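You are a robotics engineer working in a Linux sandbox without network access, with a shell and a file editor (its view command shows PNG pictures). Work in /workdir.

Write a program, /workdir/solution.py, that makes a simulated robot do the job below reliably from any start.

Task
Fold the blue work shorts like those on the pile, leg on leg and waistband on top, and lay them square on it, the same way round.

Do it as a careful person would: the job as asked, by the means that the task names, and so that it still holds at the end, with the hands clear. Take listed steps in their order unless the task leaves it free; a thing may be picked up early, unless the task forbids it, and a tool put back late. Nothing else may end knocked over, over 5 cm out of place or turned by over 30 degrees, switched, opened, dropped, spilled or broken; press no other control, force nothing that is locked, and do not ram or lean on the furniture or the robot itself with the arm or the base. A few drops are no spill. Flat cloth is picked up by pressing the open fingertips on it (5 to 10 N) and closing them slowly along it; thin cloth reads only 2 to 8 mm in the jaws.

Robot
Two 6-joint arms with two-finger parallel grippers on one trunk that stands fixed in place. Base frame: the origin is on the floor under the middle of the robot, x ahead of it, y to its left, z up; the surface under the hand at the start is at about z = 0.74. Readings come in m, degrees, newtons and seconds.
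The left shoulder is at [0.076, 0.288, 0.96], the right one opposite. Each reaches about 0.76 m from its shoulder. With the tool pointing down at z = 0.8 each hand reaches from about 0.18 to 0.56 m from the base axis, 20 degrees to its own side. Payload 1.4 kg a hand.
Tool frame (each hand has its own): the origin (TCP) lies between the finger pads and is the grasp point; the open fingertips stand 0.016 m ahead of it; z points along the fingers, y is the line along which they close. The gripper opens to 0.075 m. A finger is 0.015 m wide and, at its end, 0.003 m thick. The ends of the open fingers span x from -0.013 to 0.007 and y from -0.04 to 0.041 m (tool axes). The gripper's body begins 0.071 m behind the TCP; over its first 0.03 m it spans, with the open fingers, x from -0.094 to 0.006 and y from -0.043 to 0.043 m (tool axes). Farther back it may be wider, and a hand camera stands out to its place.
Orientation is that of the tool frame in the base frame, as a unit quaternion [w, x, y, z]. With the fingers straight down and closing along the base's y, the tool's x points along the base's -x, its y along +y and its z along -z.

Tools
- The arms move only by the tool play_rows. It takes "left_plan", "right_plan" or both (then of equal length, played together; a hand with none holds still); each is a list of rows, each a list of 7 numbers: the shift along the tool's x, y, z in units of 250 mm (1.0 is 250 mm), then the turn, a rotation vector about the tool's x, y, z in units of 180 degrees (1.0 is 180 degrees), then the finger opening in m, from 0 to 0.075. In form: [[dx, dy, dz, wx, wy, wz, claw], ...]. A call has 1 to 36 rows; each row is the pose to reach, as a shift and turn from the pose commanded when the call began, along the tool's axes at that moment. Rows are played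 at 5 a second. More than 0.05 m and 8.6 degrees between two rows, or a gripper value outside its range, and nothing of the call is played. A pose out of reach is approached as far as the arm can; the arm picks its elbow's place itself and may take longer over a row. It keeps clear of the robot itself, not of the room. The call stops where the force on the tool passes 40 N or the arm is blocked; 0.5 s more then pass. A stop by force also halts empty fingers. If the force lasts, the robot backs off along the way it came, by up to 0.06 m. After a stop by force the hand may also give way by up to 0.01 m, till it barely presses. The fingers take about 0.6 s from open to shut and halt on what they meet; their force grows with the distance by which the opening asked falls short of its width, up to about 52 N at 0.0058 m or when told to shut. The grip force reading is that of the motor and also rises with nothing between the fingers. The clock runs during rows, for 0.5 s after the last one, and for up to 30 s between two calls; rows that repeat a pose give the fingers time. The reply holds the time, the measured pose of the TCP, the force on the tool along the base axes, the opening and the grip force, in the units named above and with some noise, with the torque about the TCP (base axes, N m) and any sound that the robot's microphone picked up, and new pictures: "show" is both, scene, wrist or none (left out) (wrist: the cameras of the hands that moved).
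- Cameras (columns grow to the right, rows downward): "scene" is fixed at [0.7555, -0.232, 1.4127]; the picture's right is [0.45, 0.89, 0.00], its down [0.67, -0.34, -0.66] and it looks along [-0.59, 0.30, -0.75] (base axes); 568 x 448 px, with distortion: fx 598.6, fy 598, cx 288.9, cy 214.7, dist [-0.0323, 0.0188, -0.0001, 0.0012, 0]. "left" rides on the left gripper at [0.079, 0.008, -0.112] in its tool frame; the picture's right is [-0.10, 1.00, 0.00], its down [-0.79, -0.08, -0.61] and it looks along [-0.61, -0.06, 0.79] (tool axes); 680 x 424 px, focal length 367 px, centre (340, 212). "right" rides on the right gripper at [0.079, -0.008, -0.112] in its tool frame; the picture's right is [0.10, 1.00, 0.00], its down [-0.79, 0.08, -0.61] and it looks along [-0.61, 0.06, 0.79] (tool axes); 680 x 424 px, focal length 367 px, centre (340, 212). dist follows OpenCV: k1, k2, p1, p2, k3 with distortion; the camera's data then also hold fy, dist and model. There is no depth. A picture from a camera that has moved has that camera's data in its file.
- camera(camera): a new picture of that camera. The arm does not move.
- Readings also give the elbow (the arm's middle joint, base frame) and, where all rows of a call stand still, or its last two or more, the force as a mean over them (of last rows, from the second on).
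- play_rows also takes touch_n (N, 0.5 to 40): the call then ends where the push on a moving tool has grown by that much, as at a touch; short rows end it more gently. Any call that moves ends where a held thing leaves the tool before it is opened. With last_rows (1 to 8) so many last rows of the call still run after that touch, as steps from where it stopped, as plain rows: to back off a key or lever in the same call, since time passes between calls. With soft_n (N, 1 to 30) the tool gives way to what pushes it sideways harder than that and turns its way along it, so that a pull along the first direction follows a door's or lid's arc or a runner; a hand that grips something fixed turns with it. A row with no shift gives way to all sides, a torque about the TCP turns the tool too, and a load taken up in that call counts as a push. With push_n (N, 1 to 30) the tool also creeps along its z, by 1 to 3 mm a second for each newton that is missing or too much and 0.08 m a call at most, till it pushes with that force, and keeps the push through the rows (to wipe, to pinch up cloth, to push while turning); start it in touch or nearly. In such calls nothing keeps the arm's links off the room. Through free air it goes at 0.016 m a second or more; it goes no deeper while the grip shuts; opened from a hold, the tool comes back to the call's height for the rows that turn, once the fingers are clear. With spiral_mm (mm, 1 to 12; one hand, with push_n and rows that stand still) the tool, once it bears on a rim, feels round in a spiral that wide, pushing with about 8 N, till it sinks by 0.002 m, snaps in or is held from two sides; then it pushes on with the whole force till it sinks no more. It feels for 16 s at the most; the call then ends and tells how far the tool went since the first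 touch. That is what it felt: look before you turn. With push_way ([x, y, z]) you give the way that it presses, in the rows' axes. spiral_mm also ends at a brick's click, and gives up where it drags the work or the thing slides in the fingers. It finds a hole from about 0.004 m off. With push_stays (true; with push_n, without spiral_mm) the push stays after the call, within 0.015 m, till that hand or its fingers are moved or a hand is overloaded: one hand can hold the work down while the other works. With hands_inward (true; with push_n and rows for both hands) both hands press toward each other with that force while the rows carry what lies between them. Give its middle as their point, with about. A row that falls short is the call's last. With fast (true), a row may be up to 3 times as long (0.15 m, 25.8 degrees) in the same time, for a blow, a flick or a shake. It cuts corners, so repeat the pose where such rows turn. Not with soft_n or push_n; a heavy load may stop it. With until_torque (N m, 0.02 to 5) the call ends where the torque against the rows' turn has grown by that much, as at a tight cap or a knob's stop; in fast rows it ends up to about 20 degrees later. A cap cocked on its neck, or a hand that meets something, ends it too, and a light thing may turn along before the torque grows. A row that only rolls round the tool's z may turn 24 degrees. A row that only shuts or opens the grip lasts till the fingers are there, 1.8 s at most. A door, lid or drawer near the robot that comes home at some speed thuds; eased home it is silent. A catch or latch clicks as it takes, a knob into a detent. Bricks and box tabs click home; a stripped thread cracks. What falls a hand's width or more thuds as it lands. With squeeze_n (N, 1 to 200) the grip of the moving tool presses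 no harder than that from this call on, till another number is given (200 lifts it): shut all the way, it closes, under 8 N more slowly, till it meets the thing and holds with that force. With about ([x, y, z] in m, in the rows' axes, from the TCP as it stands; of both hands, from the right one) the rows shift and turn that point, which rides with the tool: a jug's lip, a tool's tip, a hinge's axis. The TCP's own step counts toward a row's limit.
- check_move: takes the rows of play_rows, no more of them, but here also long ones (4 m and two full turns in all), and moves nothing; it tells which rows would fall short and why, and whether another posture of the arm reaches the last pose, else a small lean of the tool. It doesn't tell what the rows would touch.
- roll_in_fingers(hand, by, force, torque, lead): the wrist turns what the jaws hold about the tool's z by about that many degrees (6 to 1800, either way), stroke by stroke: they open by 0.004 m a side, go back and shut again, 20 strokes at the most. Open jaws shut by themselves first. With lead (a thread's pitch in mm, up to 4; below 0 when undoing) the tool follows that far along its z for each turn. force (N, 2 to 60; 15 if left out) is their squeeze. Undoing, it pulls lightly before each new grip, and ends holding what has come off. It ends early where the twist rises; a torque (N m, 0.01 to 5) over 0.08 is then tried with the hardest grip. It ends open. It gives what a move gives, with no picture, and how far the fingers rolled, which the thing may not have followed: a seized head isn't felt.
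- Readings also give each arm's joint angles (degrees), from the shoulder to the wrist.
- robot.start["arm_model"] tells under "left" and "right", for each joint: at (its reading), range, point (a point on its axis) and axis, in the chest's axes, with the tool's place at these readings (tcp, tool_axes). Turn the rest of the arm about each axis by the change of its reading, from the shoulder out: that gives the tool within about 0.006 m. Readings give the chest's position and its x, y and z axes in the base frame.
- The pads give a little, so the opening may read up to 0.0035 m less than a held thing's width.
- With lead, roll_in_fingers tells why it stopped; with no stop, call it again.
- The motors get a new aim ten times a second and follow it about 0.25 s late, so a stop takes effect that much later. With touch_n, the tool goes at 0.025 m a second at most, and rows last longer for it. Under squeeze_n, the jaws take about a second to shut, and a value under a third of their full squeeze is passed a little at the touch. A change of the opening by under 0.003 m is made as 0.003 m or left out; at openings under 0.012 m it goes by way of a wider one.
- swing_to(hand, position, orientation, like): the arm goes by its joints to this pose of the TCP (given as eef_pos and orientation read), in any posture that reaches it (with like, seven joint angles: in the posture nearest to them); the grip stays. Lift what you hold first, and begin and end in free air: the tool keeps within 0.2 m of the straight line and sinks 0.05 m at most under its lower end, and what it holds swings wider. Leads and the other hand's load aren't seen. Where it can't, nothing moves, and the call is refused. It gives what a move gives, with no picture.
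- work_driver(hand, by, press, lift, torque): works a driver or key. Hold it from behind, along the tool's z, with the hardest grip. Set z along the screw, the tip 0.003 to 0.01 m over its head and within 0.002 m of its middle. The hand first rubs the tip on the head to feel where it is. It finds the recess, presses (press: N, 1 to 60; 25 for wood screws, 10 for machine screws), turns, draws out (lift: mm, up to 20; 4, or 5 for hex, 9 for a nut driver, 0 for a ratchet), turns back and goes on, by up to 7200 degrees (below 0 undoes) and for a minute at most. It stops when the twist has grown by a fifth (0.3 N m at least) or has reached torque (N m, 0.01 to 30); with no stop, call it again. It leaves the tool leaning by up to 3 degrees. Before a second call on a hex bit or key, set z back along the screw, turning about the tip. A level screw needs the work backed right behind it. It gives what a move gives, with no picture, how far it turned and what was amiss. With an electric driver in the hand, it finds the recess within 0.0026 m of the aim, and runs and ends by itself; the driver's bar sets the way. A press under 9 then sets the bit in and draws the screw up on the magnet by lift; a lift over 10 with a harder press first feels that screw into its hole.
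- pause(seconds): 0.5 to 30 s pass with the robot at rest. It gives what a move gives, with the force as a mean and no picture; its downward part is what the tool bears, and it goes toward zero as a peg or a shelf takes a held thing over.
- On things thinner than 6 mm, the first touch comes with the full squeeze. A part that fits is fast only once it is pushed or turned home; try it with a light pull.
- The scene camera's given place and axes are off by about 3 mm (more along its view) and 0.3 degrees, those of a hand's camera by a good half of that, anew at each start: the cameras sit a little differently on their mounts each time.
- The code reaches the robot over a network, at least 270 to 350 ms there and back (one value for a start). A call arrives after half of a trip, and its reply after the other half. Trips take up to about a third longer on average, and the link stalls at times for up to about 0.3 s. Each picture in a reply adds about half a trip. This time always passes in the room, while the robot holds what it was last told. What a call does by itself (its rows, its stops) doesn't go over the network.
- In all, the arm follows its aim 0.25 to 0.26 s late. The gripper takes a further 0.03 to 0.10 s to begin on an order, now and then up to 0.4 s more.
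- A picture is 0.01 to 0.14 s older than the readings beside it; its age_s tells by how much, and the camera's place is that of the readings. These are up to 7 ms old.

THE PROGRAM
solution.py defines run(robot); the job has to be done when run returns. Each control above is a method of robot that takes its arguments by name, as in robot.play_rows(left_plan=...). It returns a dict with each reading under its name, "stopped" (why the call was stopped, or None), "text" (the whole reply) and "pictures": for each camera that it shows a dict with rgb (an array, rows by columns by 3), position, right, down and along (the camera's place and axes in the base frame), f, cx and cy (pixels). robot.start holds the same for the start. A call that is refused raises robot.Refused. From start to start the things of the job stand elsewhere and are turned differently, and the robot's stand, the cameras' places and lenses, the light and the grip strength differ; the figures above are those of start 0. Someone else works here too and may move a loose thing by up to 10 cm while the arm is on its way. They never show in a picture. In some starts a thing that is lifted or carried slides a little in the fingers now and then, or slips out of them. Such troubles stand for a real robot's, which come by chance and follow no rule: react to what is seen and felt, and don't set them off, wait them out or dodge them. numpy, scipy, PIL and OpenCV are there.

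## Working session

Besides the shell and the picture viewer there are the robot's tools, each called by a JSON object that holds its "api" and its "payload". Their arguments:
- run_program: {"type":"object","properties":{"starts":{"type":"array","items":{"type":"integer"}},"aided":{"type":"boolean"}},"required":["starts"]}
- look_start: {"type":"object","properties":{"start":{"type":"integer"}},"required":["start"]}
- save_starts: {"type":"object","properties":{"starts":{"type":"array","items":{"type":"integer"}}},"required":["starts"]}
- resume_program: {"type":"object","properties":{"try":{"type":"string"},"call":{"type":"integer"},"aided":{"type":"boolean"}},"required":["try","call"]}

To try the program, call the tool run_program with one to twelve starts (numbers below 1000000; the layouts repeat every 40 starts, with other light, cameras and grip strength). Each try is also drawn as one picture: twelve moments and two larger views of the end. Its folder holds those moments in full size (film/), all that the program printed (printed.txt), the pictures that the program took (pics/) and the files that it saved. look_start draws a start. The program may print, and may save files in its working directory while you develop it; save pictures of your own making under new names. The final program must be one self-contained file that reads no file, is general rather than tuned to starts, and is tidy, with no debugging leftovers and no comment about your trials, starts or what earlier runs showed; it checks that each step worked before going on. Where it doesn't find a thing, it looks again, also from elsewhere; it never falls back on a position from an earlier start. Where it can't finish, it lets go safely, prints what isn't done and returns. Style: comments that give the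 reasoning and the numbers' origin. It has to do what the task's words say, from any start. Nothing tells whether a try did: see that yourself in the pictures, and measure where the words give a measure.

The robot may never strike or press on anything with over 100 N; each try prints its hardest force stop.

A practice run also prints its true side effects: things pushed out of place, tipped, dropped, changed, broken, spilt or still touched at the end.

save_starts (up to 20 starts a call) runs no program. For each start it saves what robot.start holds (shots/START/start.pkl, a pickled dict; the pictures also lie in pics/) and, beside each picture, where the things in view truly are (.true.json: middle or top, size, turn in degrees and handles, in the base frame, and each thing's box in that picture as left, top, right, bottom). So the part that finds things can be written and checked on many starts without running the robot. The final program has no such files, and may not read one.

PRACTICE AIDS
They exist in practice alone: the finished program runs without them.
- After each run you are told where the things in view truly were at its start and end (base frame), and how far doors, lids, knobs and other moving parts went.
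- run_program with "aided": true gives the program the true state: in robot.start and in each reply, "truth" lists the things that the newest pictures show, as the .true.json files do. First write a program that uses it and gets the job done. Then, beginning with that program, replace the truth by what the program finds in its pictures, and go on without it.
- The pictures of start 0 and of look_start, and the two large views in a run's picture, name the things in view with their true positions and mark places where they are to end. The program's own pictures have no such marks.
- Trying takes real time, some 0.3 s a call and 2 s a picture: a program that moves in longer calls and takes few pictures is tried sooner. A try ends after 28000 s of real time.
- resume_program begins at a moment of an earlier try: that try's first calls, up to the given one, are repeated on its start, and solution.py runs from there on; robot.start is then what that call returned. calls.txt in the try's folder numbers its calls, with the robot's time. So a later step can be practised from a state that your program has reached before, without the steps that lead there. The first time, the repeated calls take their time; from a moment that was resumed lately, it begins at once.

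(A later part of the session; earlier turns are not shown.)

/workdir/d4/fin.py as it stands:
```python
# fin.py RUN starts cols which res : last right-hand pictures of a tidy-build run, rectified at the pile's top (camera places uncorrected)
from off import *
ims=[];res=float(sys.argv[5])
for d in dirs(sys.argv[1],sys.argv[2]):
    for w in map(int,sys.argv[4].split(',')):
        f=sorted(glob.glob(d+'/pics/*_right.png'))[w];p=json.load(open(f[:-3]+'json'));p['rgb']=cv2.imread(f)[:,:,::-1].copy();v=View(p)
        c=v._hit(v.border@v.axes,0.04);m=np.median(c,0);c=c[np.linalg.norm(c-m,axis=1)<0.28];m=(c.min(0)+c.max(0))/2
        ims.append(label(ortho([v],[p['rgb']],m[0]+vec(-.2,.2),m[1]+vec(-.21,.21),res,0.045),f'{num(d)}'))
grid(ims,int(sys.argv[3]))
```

```bash
cd /workdir; sed -n 420,800p solution.py
```

```text
    return {hand: row[1:] for hand, row in rows.items()}


class Arm:
    """Kinematics from the robot's arm model, and the arm's errors once they are known."""

    def __init__(self, model, chest):
        self.at = np.radians(model["at"])[JOINTS]
        self.points = np.array(model["point"])[JOINTS] + chest
        self.axes = np.array(model["axis"])[JOINTS]
        self.axes /= np.linalg.norm(self.axes, axis=1)[:, None]
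        self.tcp = np.array(model["tcp"]) + chest
        self.tool = Rotation.from_matrix(np.array(model["tool_axes"]).T).as_matrix()
        self.least, self.most = np.radians(np.array(model["range"])[JOINTS] + (3, -3)).T
        self.least[2] = np.radians(35)      # an elbow this much bent has 2 cm of reach to spare
        self.error = np.zeros(12)           # joint offsets, then the camera's turn and shift

        # Measured in pictures of known things, the offsets turn the tool by degrees everywhere,
        # but their shift vanishes with the hand straight ahead of the shoulder.
        self.vanishing = np.zeros((6, 6))
        ahead = self.inverse(vec(0.4, self.points[0, 1], 0.87), pointing_down(0))[0]
        self.vanishing[3:] = self.forward(ahead)[2][3:]

    def forward(self, angles):
        """The true TCP and tool axes at these joint readings, and the Jacobian (turn, shift)."""
        turn, shift, points, axes = np.eye(3), np.zeros(3), [], []
        for point, axis, change in zip(self.points, self.axes, angles - self.at):
            points.append(turn @ point + shift)
            axes.append(turn @ axis)
            joint = rotation(axis * change)
            turn, shift = turn @ joint, shift + turn @ (point - joint @ point)
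        tcp = turn @ self.tcp + shift
        jacobian = np.hstack([axes, np.cross(axes, tcp - np.array(points))]).T
        twist = (jacobian - self.vanishing) @ self.error[:6]
        return tcp + twist[3:], rotation(twist[:3]) @ turn @ self.tool, jacobian

    def lever(self, angles):
        """How joint offsets turn and shift the tool away from its reading."""
        return self.forward(angles)[2] - self.vanishing

    def bearing(self, place):
        return heading_of(place - self.points[0])

    def distance(self, place):
        return np.linalg.norm((place - self.points[0])[:2])

    def inverse(self, tcp, axes, angles=None):
        """Joint readings for a true pose, elbow up, and whether they reach it (damped least squares)."""
        if angles is None:
            angles = np.radians([self.bearing(tcp) * self.axes[0, 2], 25, 90, 55, 90, 0])
        scale = np.repeat([0.3, 1.0], 3)
        for _ in range(40):
            now, tool, jacobian = self.forward(angles)
            miss = scale * np.r_[cv2.Rodrigues(axes @ tool.T)[0][:, 0], tcp - now]
            if np.linalg.norm(miss) < 3e-4:
                return angles, True
            jacobian *= scale[:, None]
            jacobian *= np.where(miss @ jacobian < 0, angles > self.least, angles < self.most)
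            step = jacobian.T @ np.linalg.solve(jacobian @ jacobian.T + 1e-4 * np.eye(6), miss)
            if np.abs(step).max() < 1e-4:
                break
            angles = np.clip(angles + step * min(1, 0.5 / np.abs(step).max()), self.least, self.most)
        return angles, False

    def reaching(self, tip, axes, heading=None):
        """The orientation, leaned outward no more than it takes for the fingertips to get there."""
        heading = self.bearing(tip) if heading is None else heading
        for tilt in range(0, 76, 3):
            leaned = lean(tilt, heading) @ axes
            if self.inverse(tip - leaned @ TIP, leaned)[1]:
                return leaned
        raise Failed(f"{np.round(tip, 2)} is out of reach")


class Bot:
    """The robot, moved by true fingertip poses and with corrected cameras.

    For each hand, goal is the true pose last aimed at and commanded the pose that was
    sent for it; the rows of a call count from the latter.
    """

    def __init__(self, robot):
        self.robot, self.reply = robot, robot.start
        chest = np.array(robot.start["chest position"])
        self.arms = {hand: Arm(robot.start["arm_model"][hand], chest) for hand in HANDS}
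        self.commanded, self.goal, self.lens = {}, {}, {}
        for hand in HANDS:
            tcp, axes = self.reading(hand)
            self.lens[hand] = (robot.start["pictures"][hand]["position"] - tcp) @ axes - TIP
            self.adopt(hand, min(self.gap(hand), 0.075))
        self.first_views = [self.view(camera) for camera in HANDS + ("scene",)]

    def gap(self, hand):
        return float(self.reply[hand + "_finger_gap"])

    def angles(self, hand):
        return np.radians(self.reply[hand + "_joint angles"])[JOINTS]

    def reading(self, hand):
        w, x, y, z = self.reply[hand + "_orientation"]
        return np.array(self.reply[hand + "_eef_pos"]), Rotation.from_quat([x, y, z, w]).as_matrix()

    def fingertips(self, hand):
        """Where the fingertips truly are, and the tool's true axes."""
        arm, (tcp, axes) = self.arms[hand], self.reading(hand)
        twist = arm.lever(self.angles(hand)) @ arm.error[:6]
        axes = rotation(twist[:3]) @ axes
        return tcp + twist[3:] + axes @ TIP, axes

    def adopt(self, hand, gap):
        """Take the measured pose as the commanded one, as the robot does after a stop."""
        self.commanded[hand] = Way(*self.reading(hand), gap, ZERO)
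        self.goal[hand] = Way(*self.fingertips(hand), gap, ZERO)

    def view(self, camera):
        """A camera's newest picture. The lever tells how the arm's errors turn and shift it."""
        picture = self.reply["pictures"][camera]
        if camera not in HANDS:
            return View(picture)
        arm, (tcp, axes) = self.arms[camera], self.reading(camera)
        lever = np.zeros((6, 12))
        lever[:, :6] = arm.lever(self.angles(camera))
        lever[:3, 6:9] = lever[3:, 9:] = axes
        lever[3:, 6:9] = np.cross(axes.T, tcp - picture["position"]).T
        view = View(picture, camera, tcp, lever)
        view.correct(lever @ arm.error)
        return view

    def _commands(self, hand, rows):
        """The poses to ask for: less the arm's errors, plus the joints' give under the force.

        The soft joints are springs, so this sets a force better than the force reading can.
        """
        arm, angles, poses = self.arms[hand], self.angles(hand), []
        for tip, axes, gap, force in rows:
            tcp = tip - axes @ TIP
            angles = arm.inverse(tcp, axes, angles)[0]
            jacobian = arm.forward(angles)[2]
            give = jacobian.T @ np.r_[np.cross(axes @ TIP, force), force] / STIFFNESS
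            twist = jacobian @ give - arm.lever(angles) @ arm.error[:6]
            poses.append(Way(tcp + twist[3:], rotation(twist[:3]) @ axes, gap, ZERO))
        return poses

    def move(self, step=0.045, look=False, **ways):
        """Move one or both hands through waypoints; with look, return their views at the end.

        The rows stay just inside the limits of play_rows: 0.05 m, 8.6 degrees, 36 a call.
        Before a picture, one still row lets the arm come to rest.
        """
        goals = cut(self.goal, {hand: way + [Way()] * look for hand, way in ways.items()}, step, 7.8)
        rows = cut(self.commanded, {hand: self._commands(hand, goals[hand]) for hand in ways}, 0.0495, 8.5)
        count = len(next(iter(rows.values())))
        for first in range(0, count, 36):
            call = {"show": "wrist"} if look and first + 36 >= count else {}
            for hand in ways:
                tcp, axes = self.commanded[hand][:2]
                call[hand + "_plan"] = [
                    np.r_[(row.tip - tcp) @ axes / 0.25, rotation_vector(axes.T @ row.axes) / np.pi,
                          np.clip(row.gap, 0, 0.075)].tolist() for row in rows[hand][first:first + 36]]
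            try:
                self.reply = self.robot.play_rows(**call)
            except self.robot.Refused as refusal:
                raise Failed(f"a move was refused: {refusal}") from refusal
            trouble = self.reply["stopped"] or ("out of reach" in self.reply["text"] and "out of reach")
            for hand in ways:
                self.commanded[hand], self.goal[hand] = rows[hand][:first + 36][-1], goals[hand][-1]
                if trouble:
                    self.adopt(hand, self.commanded[hand].gap)
            if trouble:
                raise Failed(f"a move was stopped: {trouble}")
        return [self.view(hand) for hand in ways] if look else None

    def travel(self, look=False, **targets):
        """Go through free air with all joints turning evenly, which keeps every pose within reach."""
        ends, ways = {}, {}
        for hand, target in targets.items():
            goal = self.goal[hand]
            target = Way(*(old if new is None else new for old, new in zip(goal._replace(force=ZERO), target)))
            ends[hand] = [self.arms[hand].inverse(w.tip - w.axes @ TIP, w.axes)[0] for w in (goal, target)], target
        count = max(int(np.degrees(np.abs(b - a).max()) / 20) + 1 for (a, b), _ in ends.values())
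        for hand, ((a, b), target) in ends.items():
            ways[hand] = []
            for k in np.arange(1, count) / count:
                tcp, axes, _ = self.arms[hand].forward(a + k * (b - a))
                gap = self.goal[hand].gap + k * (target.gap - self.goal[hand].gap)
                ways[hand].append(Way(tcp + axes @ TIP, axes, gap, ZERO))
            ways[hand].append(target)
        return self.move(look=look, **ways)


# ---------------------------------------------------------------- skills

# Out of the way: 0.2 m above the table, each hand on its own side.
PARKED = {hand: Way(vec(0.3, 0.36 * side, 0.95), pointing_down(-65 * side, 3), 0.0)
          for hand, side in SIDE.items()}

# Pinched cloth lies double in the jaws and reads about 2 mm a layer; empty jaws read 0.
# These are the least readings for a grip on one layer and on a whole folded edge.
ONE_LAYER, ALL_LAYERS = 0.0012, 0.0048


def resting(place, axes, gap, height):
    """The fingertips' middle when their lowest edge is at a height above the table."""
    return vec(place[0], place[1], TABLE + height + 0.01 * abs(axes[2, 0]) + gap / 2 * abs(axes[2, 1]))


def reach(bot, hand, tip, axes, gap=None, heading=None):
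    return Way(tip, bot.arms[hand].reaching(tip, axes, heading), gap)


def viewpoint(bot, hand, place, heading, tilt=0.0, height=0.34):
    """The pose that puts a hand's camera over a place; shut fingers hide least.

    Views that measure keep the hand upright or leaning back: leaning out by some 20 degrees,
    it may point degrees away from where the calibration has it.
    """
    axes = pointing_down(heading, tilt)
    return reach(bot, hand, vec(place[0], place[1], TABLE + height) - axes @ bot.lens[hand], axes, 0.0)


def look_from_both_sides(bot, place, back=0.065, height=0.34):
    """Two views that face each other. The cameras look 38 degrees ahead, so they stand off."""
    return bot.travel(look=True, **{
        hand: viewpoint(bot, hand, place + vec(-back, side * 0.27, 0), -78 * side, 0, height)
        for hand, side in SIDE.items()})


def look_down(bot, place, swing=70):
    """Two steep views by the right hand, turned so that its fingers hide different parts.

    From above, an error in the height of a thick thing hardly shifts its outline.
    """
    arm, views = bot.arms["right"], []
    bearing, now = arm.bearing(place), heading_of(-bot.goal["right"].axes[:, 0])
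    inward = min(0.05, arm.distance(place) - 0.28)
    for heading in sorted((bearing - swing, bearing + swing), key=lambda h: abs(h - now)):
        spot = place - inward * toward(bearing) - 0.1 * toward(heading)
        views += bot.travel(look=True, right=viewpoint(bot, "right", spot, heading, -22, 0.43))
    return views


def pinch(bot, hand, thing, place, axes, gap, shift, force, depth, least, lift=0.03, edge=None):
    """Press the open fingertips on the cloth, shut them along it, and lift.

    The thing (outline and frame) is checked once more from just above, as it may have been
    moved meanwhile; where millimetres count, the place follows an edge as seen from there.
    With a shift of half the gap while the jaws shut, one finger stands still and the other
    rakes the edge up to it. Depth is the cloth's thickness.
    """
    press, (outline, frame) = up(-force), thing
    views = bot.travel(look=True, **{hand: Way(resting(place, axes, gap, depth + 0.06), axes, gap)})
    if conflict(views, outline, frame) > 0.3:   # lenient, as so near a view holds little of the outline
        raise Failed("the cloth is no longer where it was seen")
    if edge:
        place = fit(views, edge, frame).placed(frame.local(place))
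    bot.move(0.02, **{hand: [Way(resting(place, axes, gap, depth + 0.022)),
                             Way(resting(place, axes, gap, depth)), Way(force=press), Way()]})
    for _ in range(3):
        done = 1 - bot.gap(hand) / gap
        ways = [Way(resting(place + k * shift, axes, gap * (1 - k), depth), axes, gap * (1 - k), press)
                for k in np.arange(1, 9) / 8 if k > done + 0.05 or k == 1]
        try:
            bot.move(**{hand: ways + [Way()]})
            break
        except Failed:      # cloth that shifts between the closing jaws stops the call as a lost hold
            continue
    bot.move(0.02, **{hand: [Way(gap=0.0, force=ZERO), Way(bot.goal[hand].tip + up(lift))]})
    if bot.gap(hand) < least:
        raise Failed(f"the pinch holds only {1000 * bot.gap(hand):.1f} mm of cloth")


def carry(bot, hand, ways, step=0.03):
    """Move held cloth, at 0.15 m a second so that it does not billow, and check the hold."""
    bot.move(step, **{hand: ways})
    if bot.gap(hand) < ONE_LAYER:
        raise Failed("the cloth slipped out of the fingers")


def gliding(bot, hand, start, end, heading, turn, gap, force, height):
    """A pose above the cloth, and waypoints that press on it, slide it along and rise again.

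    The fingertips grip the cloth better than the table does, whose drag is about 0.3 of
    the press. Open fingertips are two points, so they turn the cloth with them too.
    """
    along = (end - start) / (np.linalg.norm(end - start) + 0.005)
    ways = []
    for k in np.linspace(0, 1, 4):
        place, facing = start + k * (end - start), heading + k * turn
        farthest = resting(place, np.eye(3), 0, height + 0.03) + 0.01 * toward(facing)
        axes = bot.arms[hand].reaching(farthest, pointing_down(facing), facing)
        ways.append(Way(resting(place, axes, gap, height), axes, gap, up(-force) + 0.3 * force * along))
    first, last = ways[0], ways[-1]
    above = first._replace(tip=first.tip + up(0.06), force=ZERO)
    return above, ([Way(first.tip), Way(force=up(-force))] + ways
                   + [Way(force=up(-force)), Way(force=ZERO), Way(last.tip + up(0.06))])


def glide(bot, hand, start, end, turn=0.0, gap=0.07, force=10, height=0.008):
    heading = bot.arms[hand].bearing((start + end) / 2) - turn / 2
    above, ways = gliding(bot, hand, start, end, heading, turn, gap, force, height)
    bot.travel(**{hand: above})
    bot.move(0.025, **{hand: ways})


def let_go(bot):
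    """Lower whatever is held, open, and take both hands up and aside."""
    for hand in HANDS:
        tip, axes, gap, _ = bot.goal[hand]
        ways = []
        if gap < 0.02 and bot.gap(hand) > ONE_LAYER:
            tip = vec(tip[0], tip[1], min(tip[2], TABLE + 0.06))
            ways += [reach(bot, hand, tip, axes)._replace(force=ZERO), Way(gap=0.04), Way()]
        if tip[2] < TABLE + 0.12:
            ways += [Way(force=ZERO), reach(bot, hand, vec(tip[0], tip[1], TABLE + 0.12), axes)]
        if ways:
            bot.move(0.03, **{hand: ways})
    bot.travel(**PARKED)


# ---------------------------------------------------------------- steps

class Job:
    """What is known so far."""

    def __init__(self):
        self.shorts = None      # the frame that the shorts would have if they were unfolded
        self.folds = 0          # how many folds have been lifted: waist, leg, waistband
        self.pile = None        # the frame of the pile's top pair
        self.outlook = None     # how the pile was looked at
        self.before = None      # those views, without the new pair on it
        self.undone = set()     # what fell short without stopping the work

    @property
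    def pair(self):
        return self.shorts.at(*FOLD)

    @pair.setter
    def pair(self, frame):
        self.shorts = frame.at(*-FOLD)


def survey(bot, job):
    """Find the flat shorts, and calibrate the arms on them from three unlike poses each."""
    def roughly(views):
        return search(views, FLAT, Frame((0.22, 0), 0), 0.24, 30, 0.03)     # anywhere within reach

    views = list(bot.first_views)
    for nearer in (0.0, 0.03, 0.05):
        middle = roughly(views)(0.25, 0)[1] / 2
        views = [] if nearer else views
        for x, y, z, heading, tilt in ((0.22, 0.22, 0.985, 0, -8), (0.42, 0.28, 0.955, -75, 0),
                                       (0.5, 0.22, 0.865, -10, 8)):
            views += bot.move(look=True, **{
                hand: [reach(bot, hand, vec(x, middle + side * (y - nearer), z + nearer / 2),
                             pointing_down(side * heading, tilt), 0.075)] for hand, side in SIDE.items()})
        flat, errors = calibrate(views, roughly(views))
        if support(views, FLAT, flat) > 0.8:    # between them, the views see nearly all of the outline
            for hand in HANDS:
                bot.arms[hand].error = errors[hand]
                bot.goal[hand] = Way(*bot.fingertips(hand), 0.075, ZERO)
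            job.shorts = flat
            return
    raise Failed("the pictures do not show the flat shorts")


def slide_to_left_hand(bot, job):
    """Slide the shorts, with both hands, to where the left hand reaches both hems' corners.

    The waistband then lies just inside the table's near edge. The left hand, which pulls,
    goes 12 mm farther, so that the cloth between the hands stays taut.
    """
    goal = Frame((0.19, 0.185), np.clip(job.shorts.heading, -8, 8) - 3)
    for _ in range(3):
        if np.linalg.norm(job.shorts.origin - goal.origin) > 0.05:
            above, ways = {}, {}
            for hand, spot, force, lead in (("left", (0.22, 0.2), 9, 0.012), ("right", (0.23, -0.13), 8, 0.0)):
                start, end = job.shorts(*spot), goal(*spot) + lead * goal.v
                first, last = bot.arms[hand].bearing(start), bot.arms[hand].bearing(end)
                above[hand], ways[hand] = gliding(bot, hand, start, end, first, last - first, 0.05, force, 0.004)
            if conflict(bot.travel(look=True, **above), FLAT, job.shorts) > 0.2:
                raise Failed("the shorts are no longer where they were seen")
```

```bash
cd /workdir; sed -n 800,1140p solution.py
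```

```text
                raise Failed("the shorts are no longer where they were seen")
            job.shorts = goal
            bot.move(0.025, **ways)
        views = bot.travel(look=True, left=Way(goal(0.03, 0.15, 0.23), pointing_down(0, -6), 0.0),
                           right=Way(goal(0.06, -0.25, 0.23), pointing_down(25, -4), 0.0))
        job.shorts = expect("the waist", views, WAIST, locate(views, FLAT, job.shorts), 0, 0)
        if np.linalg.norm(job.shorts.origin - goal.origin) <= 0.05:
            return
    raise Failed("the shorts do not slide")


def fold_waist(bot, job):
    """Lay the waistband's left end on its right end.

    The end (v = 0.197) is raked 40 mm inward, so the grip lies about 0.155 m from the
    middle. On an arc flatter than a circle the cloth stays slack and drags nothing along.
    As the inner layer of the next fold this half would peep out by 1 cm, so it is laid on
    turned by 2 degrees about the crotch, which puts the end 12 mm farther out.
    """
    waist = job.shorts
    gap, axes = 0.04, pointing_down(waist.heading, -20)     # leaning back keeps the wrist off the trunk
    bot.travel(right=Way(vec(0.33, -0.25, 0.95), pointing_down(35)))
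    pinch(bot, "left", (WAIST, waist), waist(0.022, 0.177), axes, gap, -gap / 2 * waist.v, 8, 0.003, ONE_LAYER)
    job.folds, radius = 1, 0.152
    arc = [waist(0.022 - 0.015 * k, radius * np.cos(k * np.pi) - 0.018 * k, 0.014 + 0.7 * radius * np.sin(k * np.pi))
           for k in np.arange(1, 7) / 6]
    carry(bot, "left", [reach(bot, "left", tip, axes, heading=-90) for tip in arc])

    # Leaving outward, low over the cloth, strokes the raked end flat again.
    tip, out = arc[-1], -waist.v
    axes = bot.arms["left"].reaching(tip + 0.05 * out + up(0.05), axes, -90)
    bot.move(0.025, left=[Way(tip + 0.012 * out, gap=0.03), Way(), Way(tip + 0.05 * out + up(0.004), axes),
                          Way(tip + 0.05 * out + up(0.07))])


def fold_leg(bot, job):
    """Lay the left hem's outer corner on the right one's."""
    waist, gap, inset = job.shorts, 0.045, 0.03

    # Folding the waist swings the left leg toward the robot by about 53 degrees.
    guess = waist.at(0.2, 0.245, 53).at(-LENGTH, -HEM_WIDTH)
    views = bot.travel(look=True, left=Way(guess(0.44, 0.28, 0.13), pointing_down(guess.heading), 0.075),
                       right=viewpoint(bot, "right", waist(0.2, -0.41), waist.heading + 80))
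    corner = expect("the left hem's corner", views[:1], HEM_CORNER, guess, 0.1, 25)
    job.shorts = leg = expect("the right leg", views[1:], LEGS, waist, 0.1, 15)
    bot.travel(right=PARKED["right"])
    pinch(bot, "left", (HEM_CORNER, corner), corner(LENGTH - inset, HEM_WIDTH - gap / 2),
          pointing_down(corner.heading), gap, ZERO, 12, 0.002, ONE_LAYER)
    job.folds = 2

    # The way arches over the crotch, so the leg hangs slack until it is spread at the end.
    # The pinch has gathered a gap's width of cloth; 8 mm more make up for the slack, and
    # the half's turn about the crotch moves the corner 12 mm ahead and 5 mm inward.
    start = resting(bot.goal["left"].tip, np.eye(3), 0, 0.014)
    end = leg(LENGTH - inset + 0.012, -HEM_WIDTH + gap - 0.008 + 0.005, 0.014)
    middle, top = (start + end) / 2, waist(0.27, -0.03, 0.16)
    job.undone.add("spreading the upper leg")   # if dropped, it may lie crumpled inside the outline, unseen
    carry(bot, "left", [
        reach(bot, "left", middle + (start - middle) * np.cos(k * np.pi) + (top - middle) * np.sin(k * np.pi),
              pointing_down(corner.heading + (leg.heading - corner.heading) * min(1, 1.3 * k)))
        for k in np.arange(1, 9) / 8], 0.035)
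    job.undone.remove("spreading the upper leg")
    clear = end - 0.03 * leg.v + vec(-0.012, 0, 0.004)
    bot.move(0.025, left=[Way(end - 0.008 * leg.v, gap=0.03), Way(),
                          reach(bot, "left", clear, pointing_down(leg.heading)), Way(clear + vec(-0.03, 0.02, 0.07))])
    job.shorts = expect("leg on leg", look_from_both_sides(bot, leg(0.26, -0.14)), HALF, leg)


def smooth_hem(bot, job):
    """Brush the upper leg outward over its side seam, too lightly to move the lower one."""
    for start, end in (((0.43, -0.24), (0.455, -0.34)), ((0.33, -0.235), (0.335, -0.325))):
        glide(bot, "right", job.shorts(*start), job.shorts(*end), gap=0.0, force=0.5)
    bot.travel(right=PARKED["right"])


def fold_band(bot, job):
    """Carry the waistband over the legs, to where it lies in the pairs on the pile."""
    # The hand must stand beyond x = 0.26 m to close along the shorts, so they go ahead a little.
    half = job.shorts
    ahead = max(0.01, 0.26 - half(0, -0.1)[0])
    glide(bot, "left", half(0.3, -0.14), half(0.3 + ahead, -0.14), gap=0.05, force=8)
    job.shorts = half.at(ahead, 0)
    views = look_from_both_sides(bot, job.shorts(0.2, -0.13))
    job.shorts = half = expect("leg on leg", views, HALF, job.shorts)
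    band = fit(views, BAND, half)

    # The near finger rakes both layers of the band up to the far one, which stands 80 mm
    # from the edge. Lifted high and drawn back, the cloth hangs square below the hand, and
    # the hems, 0.4 m of cloth ahead, slide in within reach.
    gap, held, high = 0.07, 0.08, 0.2
    axes = pointing_down(half.heading - 90)
    place = band(held - gap / 2, -0.11)
    across = half.local(place)[1]
    back = (0.25 - half(0, across)[0]) / half.u[0]
    aside = across + 0.14 * (0.14 - back)       # slightly leftward, or the legs would swing round
    legs = half.at(back + 0.4 - held - LENGTH, 0.02)
    bot.travel(right=viewpoint(bot, "right", legs(0.23, -0.47), legs.heading + 90, 0, 0.37))
    pinch(bot, "left", (BAND, band), place, axes, gap, gap / 2 * half.u, 16, 0.004, ALL_LAYERS, 0.04)
    job.shorts, job.folds = legs, 3

    def through(frame, points):
        return [reach(bot, "left", frame(u, v, z), lean(tilt, frame.heading) @ axes, heading=frame.heading)
                for u, v, z, tilt in points]

    carry(bot, "left", through(half, [(held + 0.02, across, 0.7 * high, 0),
                                      (min(held, back + 0.05), (across + aside) / 2, high, 0), (back, aside, high, 0)]))
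    views = bot.move(look=True, right=[Way()])
    if not borne_out(views, LEGS, locate(views, LEGS, legs, 0.08)):
        views += bot.travel(look=True, right=viewpoint(bot, "right", legs(0.33, -0.42), legs.heading + 20, -5, 0.4))
    job.shorts = legs = expect("the hems", views, LEGS, legs, 0.08)

    # Where the band lands decides where the fold forms: 68 mm beyond the hems, as on the pile.
    land, v = LENGTH + 0.068 - held, -0.097
    carry(bot, "left", through(legs, [(land - 0.2, v, 0.97 * high, 0), (land - 0.1, v, 0.8 * high, -5),
                                      (land - 0.03, v, 0.45 * high, -10), (land, v, 0.03, -15)]))
    opened, lifted = through(legs, [(land + 0.01, v, 0.028, -10), (land + 0.01, v, 0.1, 0)])
    bot.move(0.02, left=[opened._replace(gap=0.035), Way(), lifted])


def unroll_band(bot, job):
    """Turn out the band, which the pinch has left rolled up, and see that it lies flat.

    The shut fingers, leaning 25 degrees, skim the pair at 16 mm, just over its four layers.
    They catch only the roll and tip it forward. If they drag the whole pair along instead,
    it is slid back, and the next stroke runs 5 mm higher.
    """
    def look():
        views = look_from_both_sides(bot, job.pair(*MIDDLE))    # a rolled band hides more of the outline
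        job.pair = expect("the folded pair", views, PAIR_WITHOUT_BAND, job.pair, 0.18, 30, least=0.5)
        return views

    lip = np.array([[(0.232, v, 0.015) for v in np.arange(-0.16, -0.025, 0.005)]])  # along a flat band's middle
    look()
    home, spare = job.pair, 0.0
    for across in (-0.1, -0.06, -0.14):
        pair = job.pair
        axes = lean(25, pair.heading) @ pointing_down(pair.heading - 90)
        ways = [reach(bot, "left", pair(u, across, z + spare), axes, 0.0, pair.heading)
                for u, z in ((0.06, 0.1), (0.07, 0.017), (0.17, 0.016), (0.28, 0.022), (0.28, 0.09))]
        bot.travel(left=ways[0])
        bot.move(0.02, left=ways[1:])
        flat = np.mean(evidence(look(), job.pair.placed(lip)) < 0) < 0.1
        if np.linalg.norm(job.pair.origin - home.origin) > 0.04:
            start, turn = job.pair(0.06, -0.15), home.heading - job.pair.heading
            job.pair, spare = home, spare + 0.005
            glide(bot, "left", start, home(0.06, -0.15), turn)
            look()
        if flat:
            # A pat closes the band's open end. The fingertips keep 2 cm off the edges, which can snag on them.
            spot = job.pair(0.235, -0.108)
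            return glide(bot, "left", spot, spot, gap=0.075, force=3)
    job.undone.add("getting the waistband quite flat")


def find_pile(bot, job):
    """Search the table's right end, and measure the pile from views that are centred on it.

    The spots cover what the right hand reaches there. A partial fit, of 0.3 of the outline
    or more, centres the next look; with less the search goes on to the next spot.
    """
    for spot in ((0.4, -0.52), (0.45, -0.68), (0.35, -0.38)):
        pile = Frame(spot, 0).at(*-MIDDLE)
        for swing in (70, 70, 50):
            job.outlook = pile(*MIDDLE), swing
            job.before = look_down(bot, *job.outlook)
            pile = locate(job.before, PILE, pile, 0.18, 30)
            seen = support(job.before, PILE, pile)
            if seen > 0.65 and np.linalg.norm(pile(*MIDDLE) - job.outlook[0]) < 0.08:
                # The outline is that of the whole stack; its top pair lies 8 mm and 2.3 degrees off it.
                job.pile = Frame(pile(*MIDDLE + (0.008, -0.001)), pile.heading + 2.3).at(*-MIDDLE)
                return
            if seen < 0.3:
                break
    raise Failed("the pictures do not show the pile")


# Drawn by its near right corner, the pair trails behind the hand like a cart with a 0.19 m
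# shaft. The way below, in the pile's frame, ends with a straight stretch just long enough
# to swing it square, and needs less reach than a pull along the pile's diagonal would.
CORNER_START = (0.205, 0.07, 35)   # beside the pile, 7 cm clear of it: u, v and the pair's turn
CORNER_VIA = (0.262, -0.104)
CORNER_END = (0.019, -0.261)      # the pinch gathers 50 mm of the edge, which unrolls toward u = 0


def line_up(bot, job):
    """Slide the folded pair to its starting place beside the pile."""
    bot.travel(left=PARKED["left"])
    find_pile(bot, job)

    # The pinch needs a nearly upright hand, which reaches 0.49 m: by a far pile the pair starts nearer.
    u, v, turn = CORNER_START
    nearer = np.clip(bot.arms["right"].distance(job.pile(u, v)) - 0.49, 0, 0.04)
    goal = job.pile.at(u - nearer, v, turn).at(0, 0.279)
    for _ in range(3):
        # Pressed near its centre of weight it follows the hand, less up to 16 mm and 8 % of the
        # turn, as the cloth gives; on its way it also swings left by 7 degrees a metre.
        start, end = job.pair(0.09, -0.15), goal(0.09, -0.15)
        lag = (end - start) * 0.016 / max(np.linalg.norm(end - start), 0.16)
        turn, job.pair = goal.heading - job.pair.heading, goal
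        glide(bot, "right", start, end + lag, 1.08 * turn - 7 * np.linalg.norm(end - start))
        views = look_down(bot, goal(*MIDDLE))
        job.pair = locate(views, PAIR, goal)
        if support(views, PAIR, job.pair) < 0.5 or conflict(views, PAIR, job.pair) > 0.2:
            job.pair = goal
            raise Failed("the pictures do not show the folded pair beside the pile")
        if conflict(views, PILE, job.pile) > 0.3:
            raise Failed("the pile is no longer where it was seen")
        # Roughly is enough here: the pull starts from where the pair is seen and swings it square.
        if np.linalg.norm(job.pair(*MIDDLE) - goal(*MIDDLE)) < 0.03 and abs(job.pair.heading - goal.heading) < 10:
            return
    raise Failed("the folded pair does not slide")


def pull_onto_pile(bot, job):
    """Pinch all layers at the near right corner and draw the pair onto the pile."""
    pair, pile, span = job.pair, job.pile, 0.06

    # The near finger stands on the table, 8 mm off the fold; the far one rakes toward it.
    # A lean of 10 degrees raises that one by the thickness of the pressed pair.
    place = pair(span / 2 - 0.008, -0.251)
    axes = lean(10, pair.heading) @ pointing_down(pair.heading - 88)
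    axes = bot.arms["right"].reaching(place + up(0.06), axes, pair.heading)
    pinch(bot, "right", (PAIR_WITHOUT_BAND, pair), place, axes, span / -axes[2, 2], -span / 2 * pair.u,
          10, 0.002, ALL_LAYERS, edge=NEAR_CORNER)

    # A pair that starts nearer swings farther round; a bow in the last stretch makes up for it.
    via, end, turned = pile(*CORNER_VIA), pile(*CORNER_END, 0.05), pair.heading - pile.heading
    nearer = CORNER_START[0] - pile.local(pair(0, -0.279))[0]
    bow = via + 0.6 * (end - via) + 0.28 * nearer * toward(pile.heading - 55)

    # At 85 mm the corner clears the pile; lifted much higher, the hem would hang and tuck under.
    # The fingers lean along the cloth, so that it leaves them without a kink.
    for place, height, turn, tilt in ((bot.goal["right"].tip, 0.085, turned, 30), (via, 0.085, turned, 30),
                                      (bow, 0.08, 0.3 * turned, 30), (end, 0.05, 0, 15)):
        axes = lean(tilt, pile.heading + turn) @ pointing_down(pile.heading + turn - 85)
        carry(bot, "right", [reach(bot, "right", vec(place[0], place[1], TABLE + height), axes)])

    # The cloth's drag holds the soft arm back by 1 to 3 cm; the reading tells by how much.
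    end = end + (end - bot.fingertips("right")[0]) * (1, 1, 0)
    carry(bot, "right", [reach(bot, "right", end, axes)])

    # Backing out before rising lays the gathered edge down instead of lifting it.
    opened, drawn, lifted = (reach(bot, "right", end - by * pile.u + up(z), axes, 0.035)
                             for by, z in ((0.01, 0.004), (0.045, 0.01), (0.045, 0.08)))
    bot.move(0.02, right=[opened, Way(), drawn, lifted])


def smooth_top(bot, job):
    """Stroke the top layer toward the waistband, as the pinch has drawn it back by about 1 cm.

    Under 4 N it follows a third of the stroke while the layers below stay. The pile and the
    pressed pair stand 39 mm high.
    """
    glide(bot, "right", job.pile(0.195, -0.155), job.pile(0.227, -0.149), gap=0.0, force=4, height=0.039)


def check_result(bot, job):
    """Compare the pile's outline with what it was: the task allows 2.5 cm at the edges."""
    views = look_down(bot, *job.outlook)
    top = fit(views, ON_PILE, job.pile, (0.05, 0.04, 0.03, 0.02, 0.015, 0.012, 0.012), job.before)
    if not borne_out(views, ON_PILE, top, 0.5):     # part of the border is that of the lower pairs
        raise Failed("the pictures do not show the pair on the pile")
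    edges = job.pile.local(top.placed(np.c_[PAIR.points, PAIR.foot]))[:, :2]
    off = np.abs(np.r_[edges.min(0) - PAIR.points.min(0), edges.max(0) - PAIR.points.max(0)]).max()
    if off > 0.025:
        raise Failed(f"the pair lies {100 * off:.1f} cm off the pile's edges")


# ---------------------------------------------------------------- the job

STEPS = ((survey, "finding the shorts"),
         (slide_to_left_hand, "sliding them within reach"),
         (fold_waist, "folding the waist"),
         (fold_leg, "laying leg on leg"),
         (smooth_hem, "smoothing the hem"),
         (fold_band, "folding the waistband over"),
         (unroll_band, "flattening the waistband"),
         (line_up, "sliding the pair to the pile"),
         (pull_onto_pile, "laying it on the pile"),
         (smooth_top, "smoothing its top"),
         (check_result, "getting it square"))

# How the shorts can lie between steps: the folds, the outline, its place in the shorts' frame, and
# the first and the last of the steps that can go on from there. The least specific comes last.
STAGES = ((3, PAIR_WITHOUT_BAND, FOLD, 6, 7), (2, HALF, ZERO[:2], 4, 5), (0, FLAT, ZERO[:2], 1, 1),
          (1, WAIST_FOLDED, ZERO[:2], 3, 3))


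def take_stock(bot, job, failed):
    """After a failed step, look from up to six places how the shorts lie; gives the next step."""
    if job.shorts is None:
        return failed
    views = []
    for back, height in ((0.065, 0.36), (0.15, 0.4), (0.0, 0.3)):
        views += look_from_both_sides(bot, job.shorts(0.33, -0.12), back, height)
        best = 0.3, job.shorts      # a likelier fit than this centres the next look
        for folds, outline, place, first, last in STAGES:
            if folds > job.folds:   # with their left half behind a hand, flat shorts look folded
                continue
            frame = locate(views, outline, job.shorts.at(*place), 0.18, 45)
            if borne_out(views, outline, frame):
                job.shorts, job.folds = frame.at(*-place), folds
                return int(np.clip(failed, first, last))
            best = max(best, (merit(views, outline, frame), frame.at(*-place)), key=lambda pair: pair[0])
        job.shorts = best[1]
    raise Failed("the pictures show no stage of the folding to go on from")


def finish(bot):
    """Clear the hands. A move that is stopped backs off by itself, so it is worth repeating."""
    for _ in range(3):
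        try:
            return let_go(bot)
        except Failed as trouble:
            print(f"Trouble while clearing the hands: {trouble}.")


def run(robot):
    """Take the steps in turn. After a failure, let go, look afresh and go on, four times at most."""
    bot, job, step, retries = Bot(robot), Job(), 0, 4
    while step < len(STEPS):
        action, name = STEPS[step]
        try:
            action(bot, job)
            step += 1
        except Failed as trouble:
            print(f"Trouble while {name}: {trouble}.")
            if action in (smooth_top, check_result) or retries == 0:
                break       # a pair that lies on the pile cannot be pinched without the one below
            retries -= 1
            finish(bot)
            try:
                step = take_stock(bot, job, step)
            except Failed as trouble:
                print(f"Giving up: {trouble}.")
                break
    finish(bot)
    undone = sorted(job.undone) + [name for _, name in STEPS[step:]]
    print(f"Not done: {', '.join(undone)}." if undone else "The shorts are folded and lie square on the pile.")
```

```bash
cd /workdir/d4; python3 fin.py 058 1145,1132,1144,1136 4 -2,-1 0.0008
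```

```text
(no output)
```

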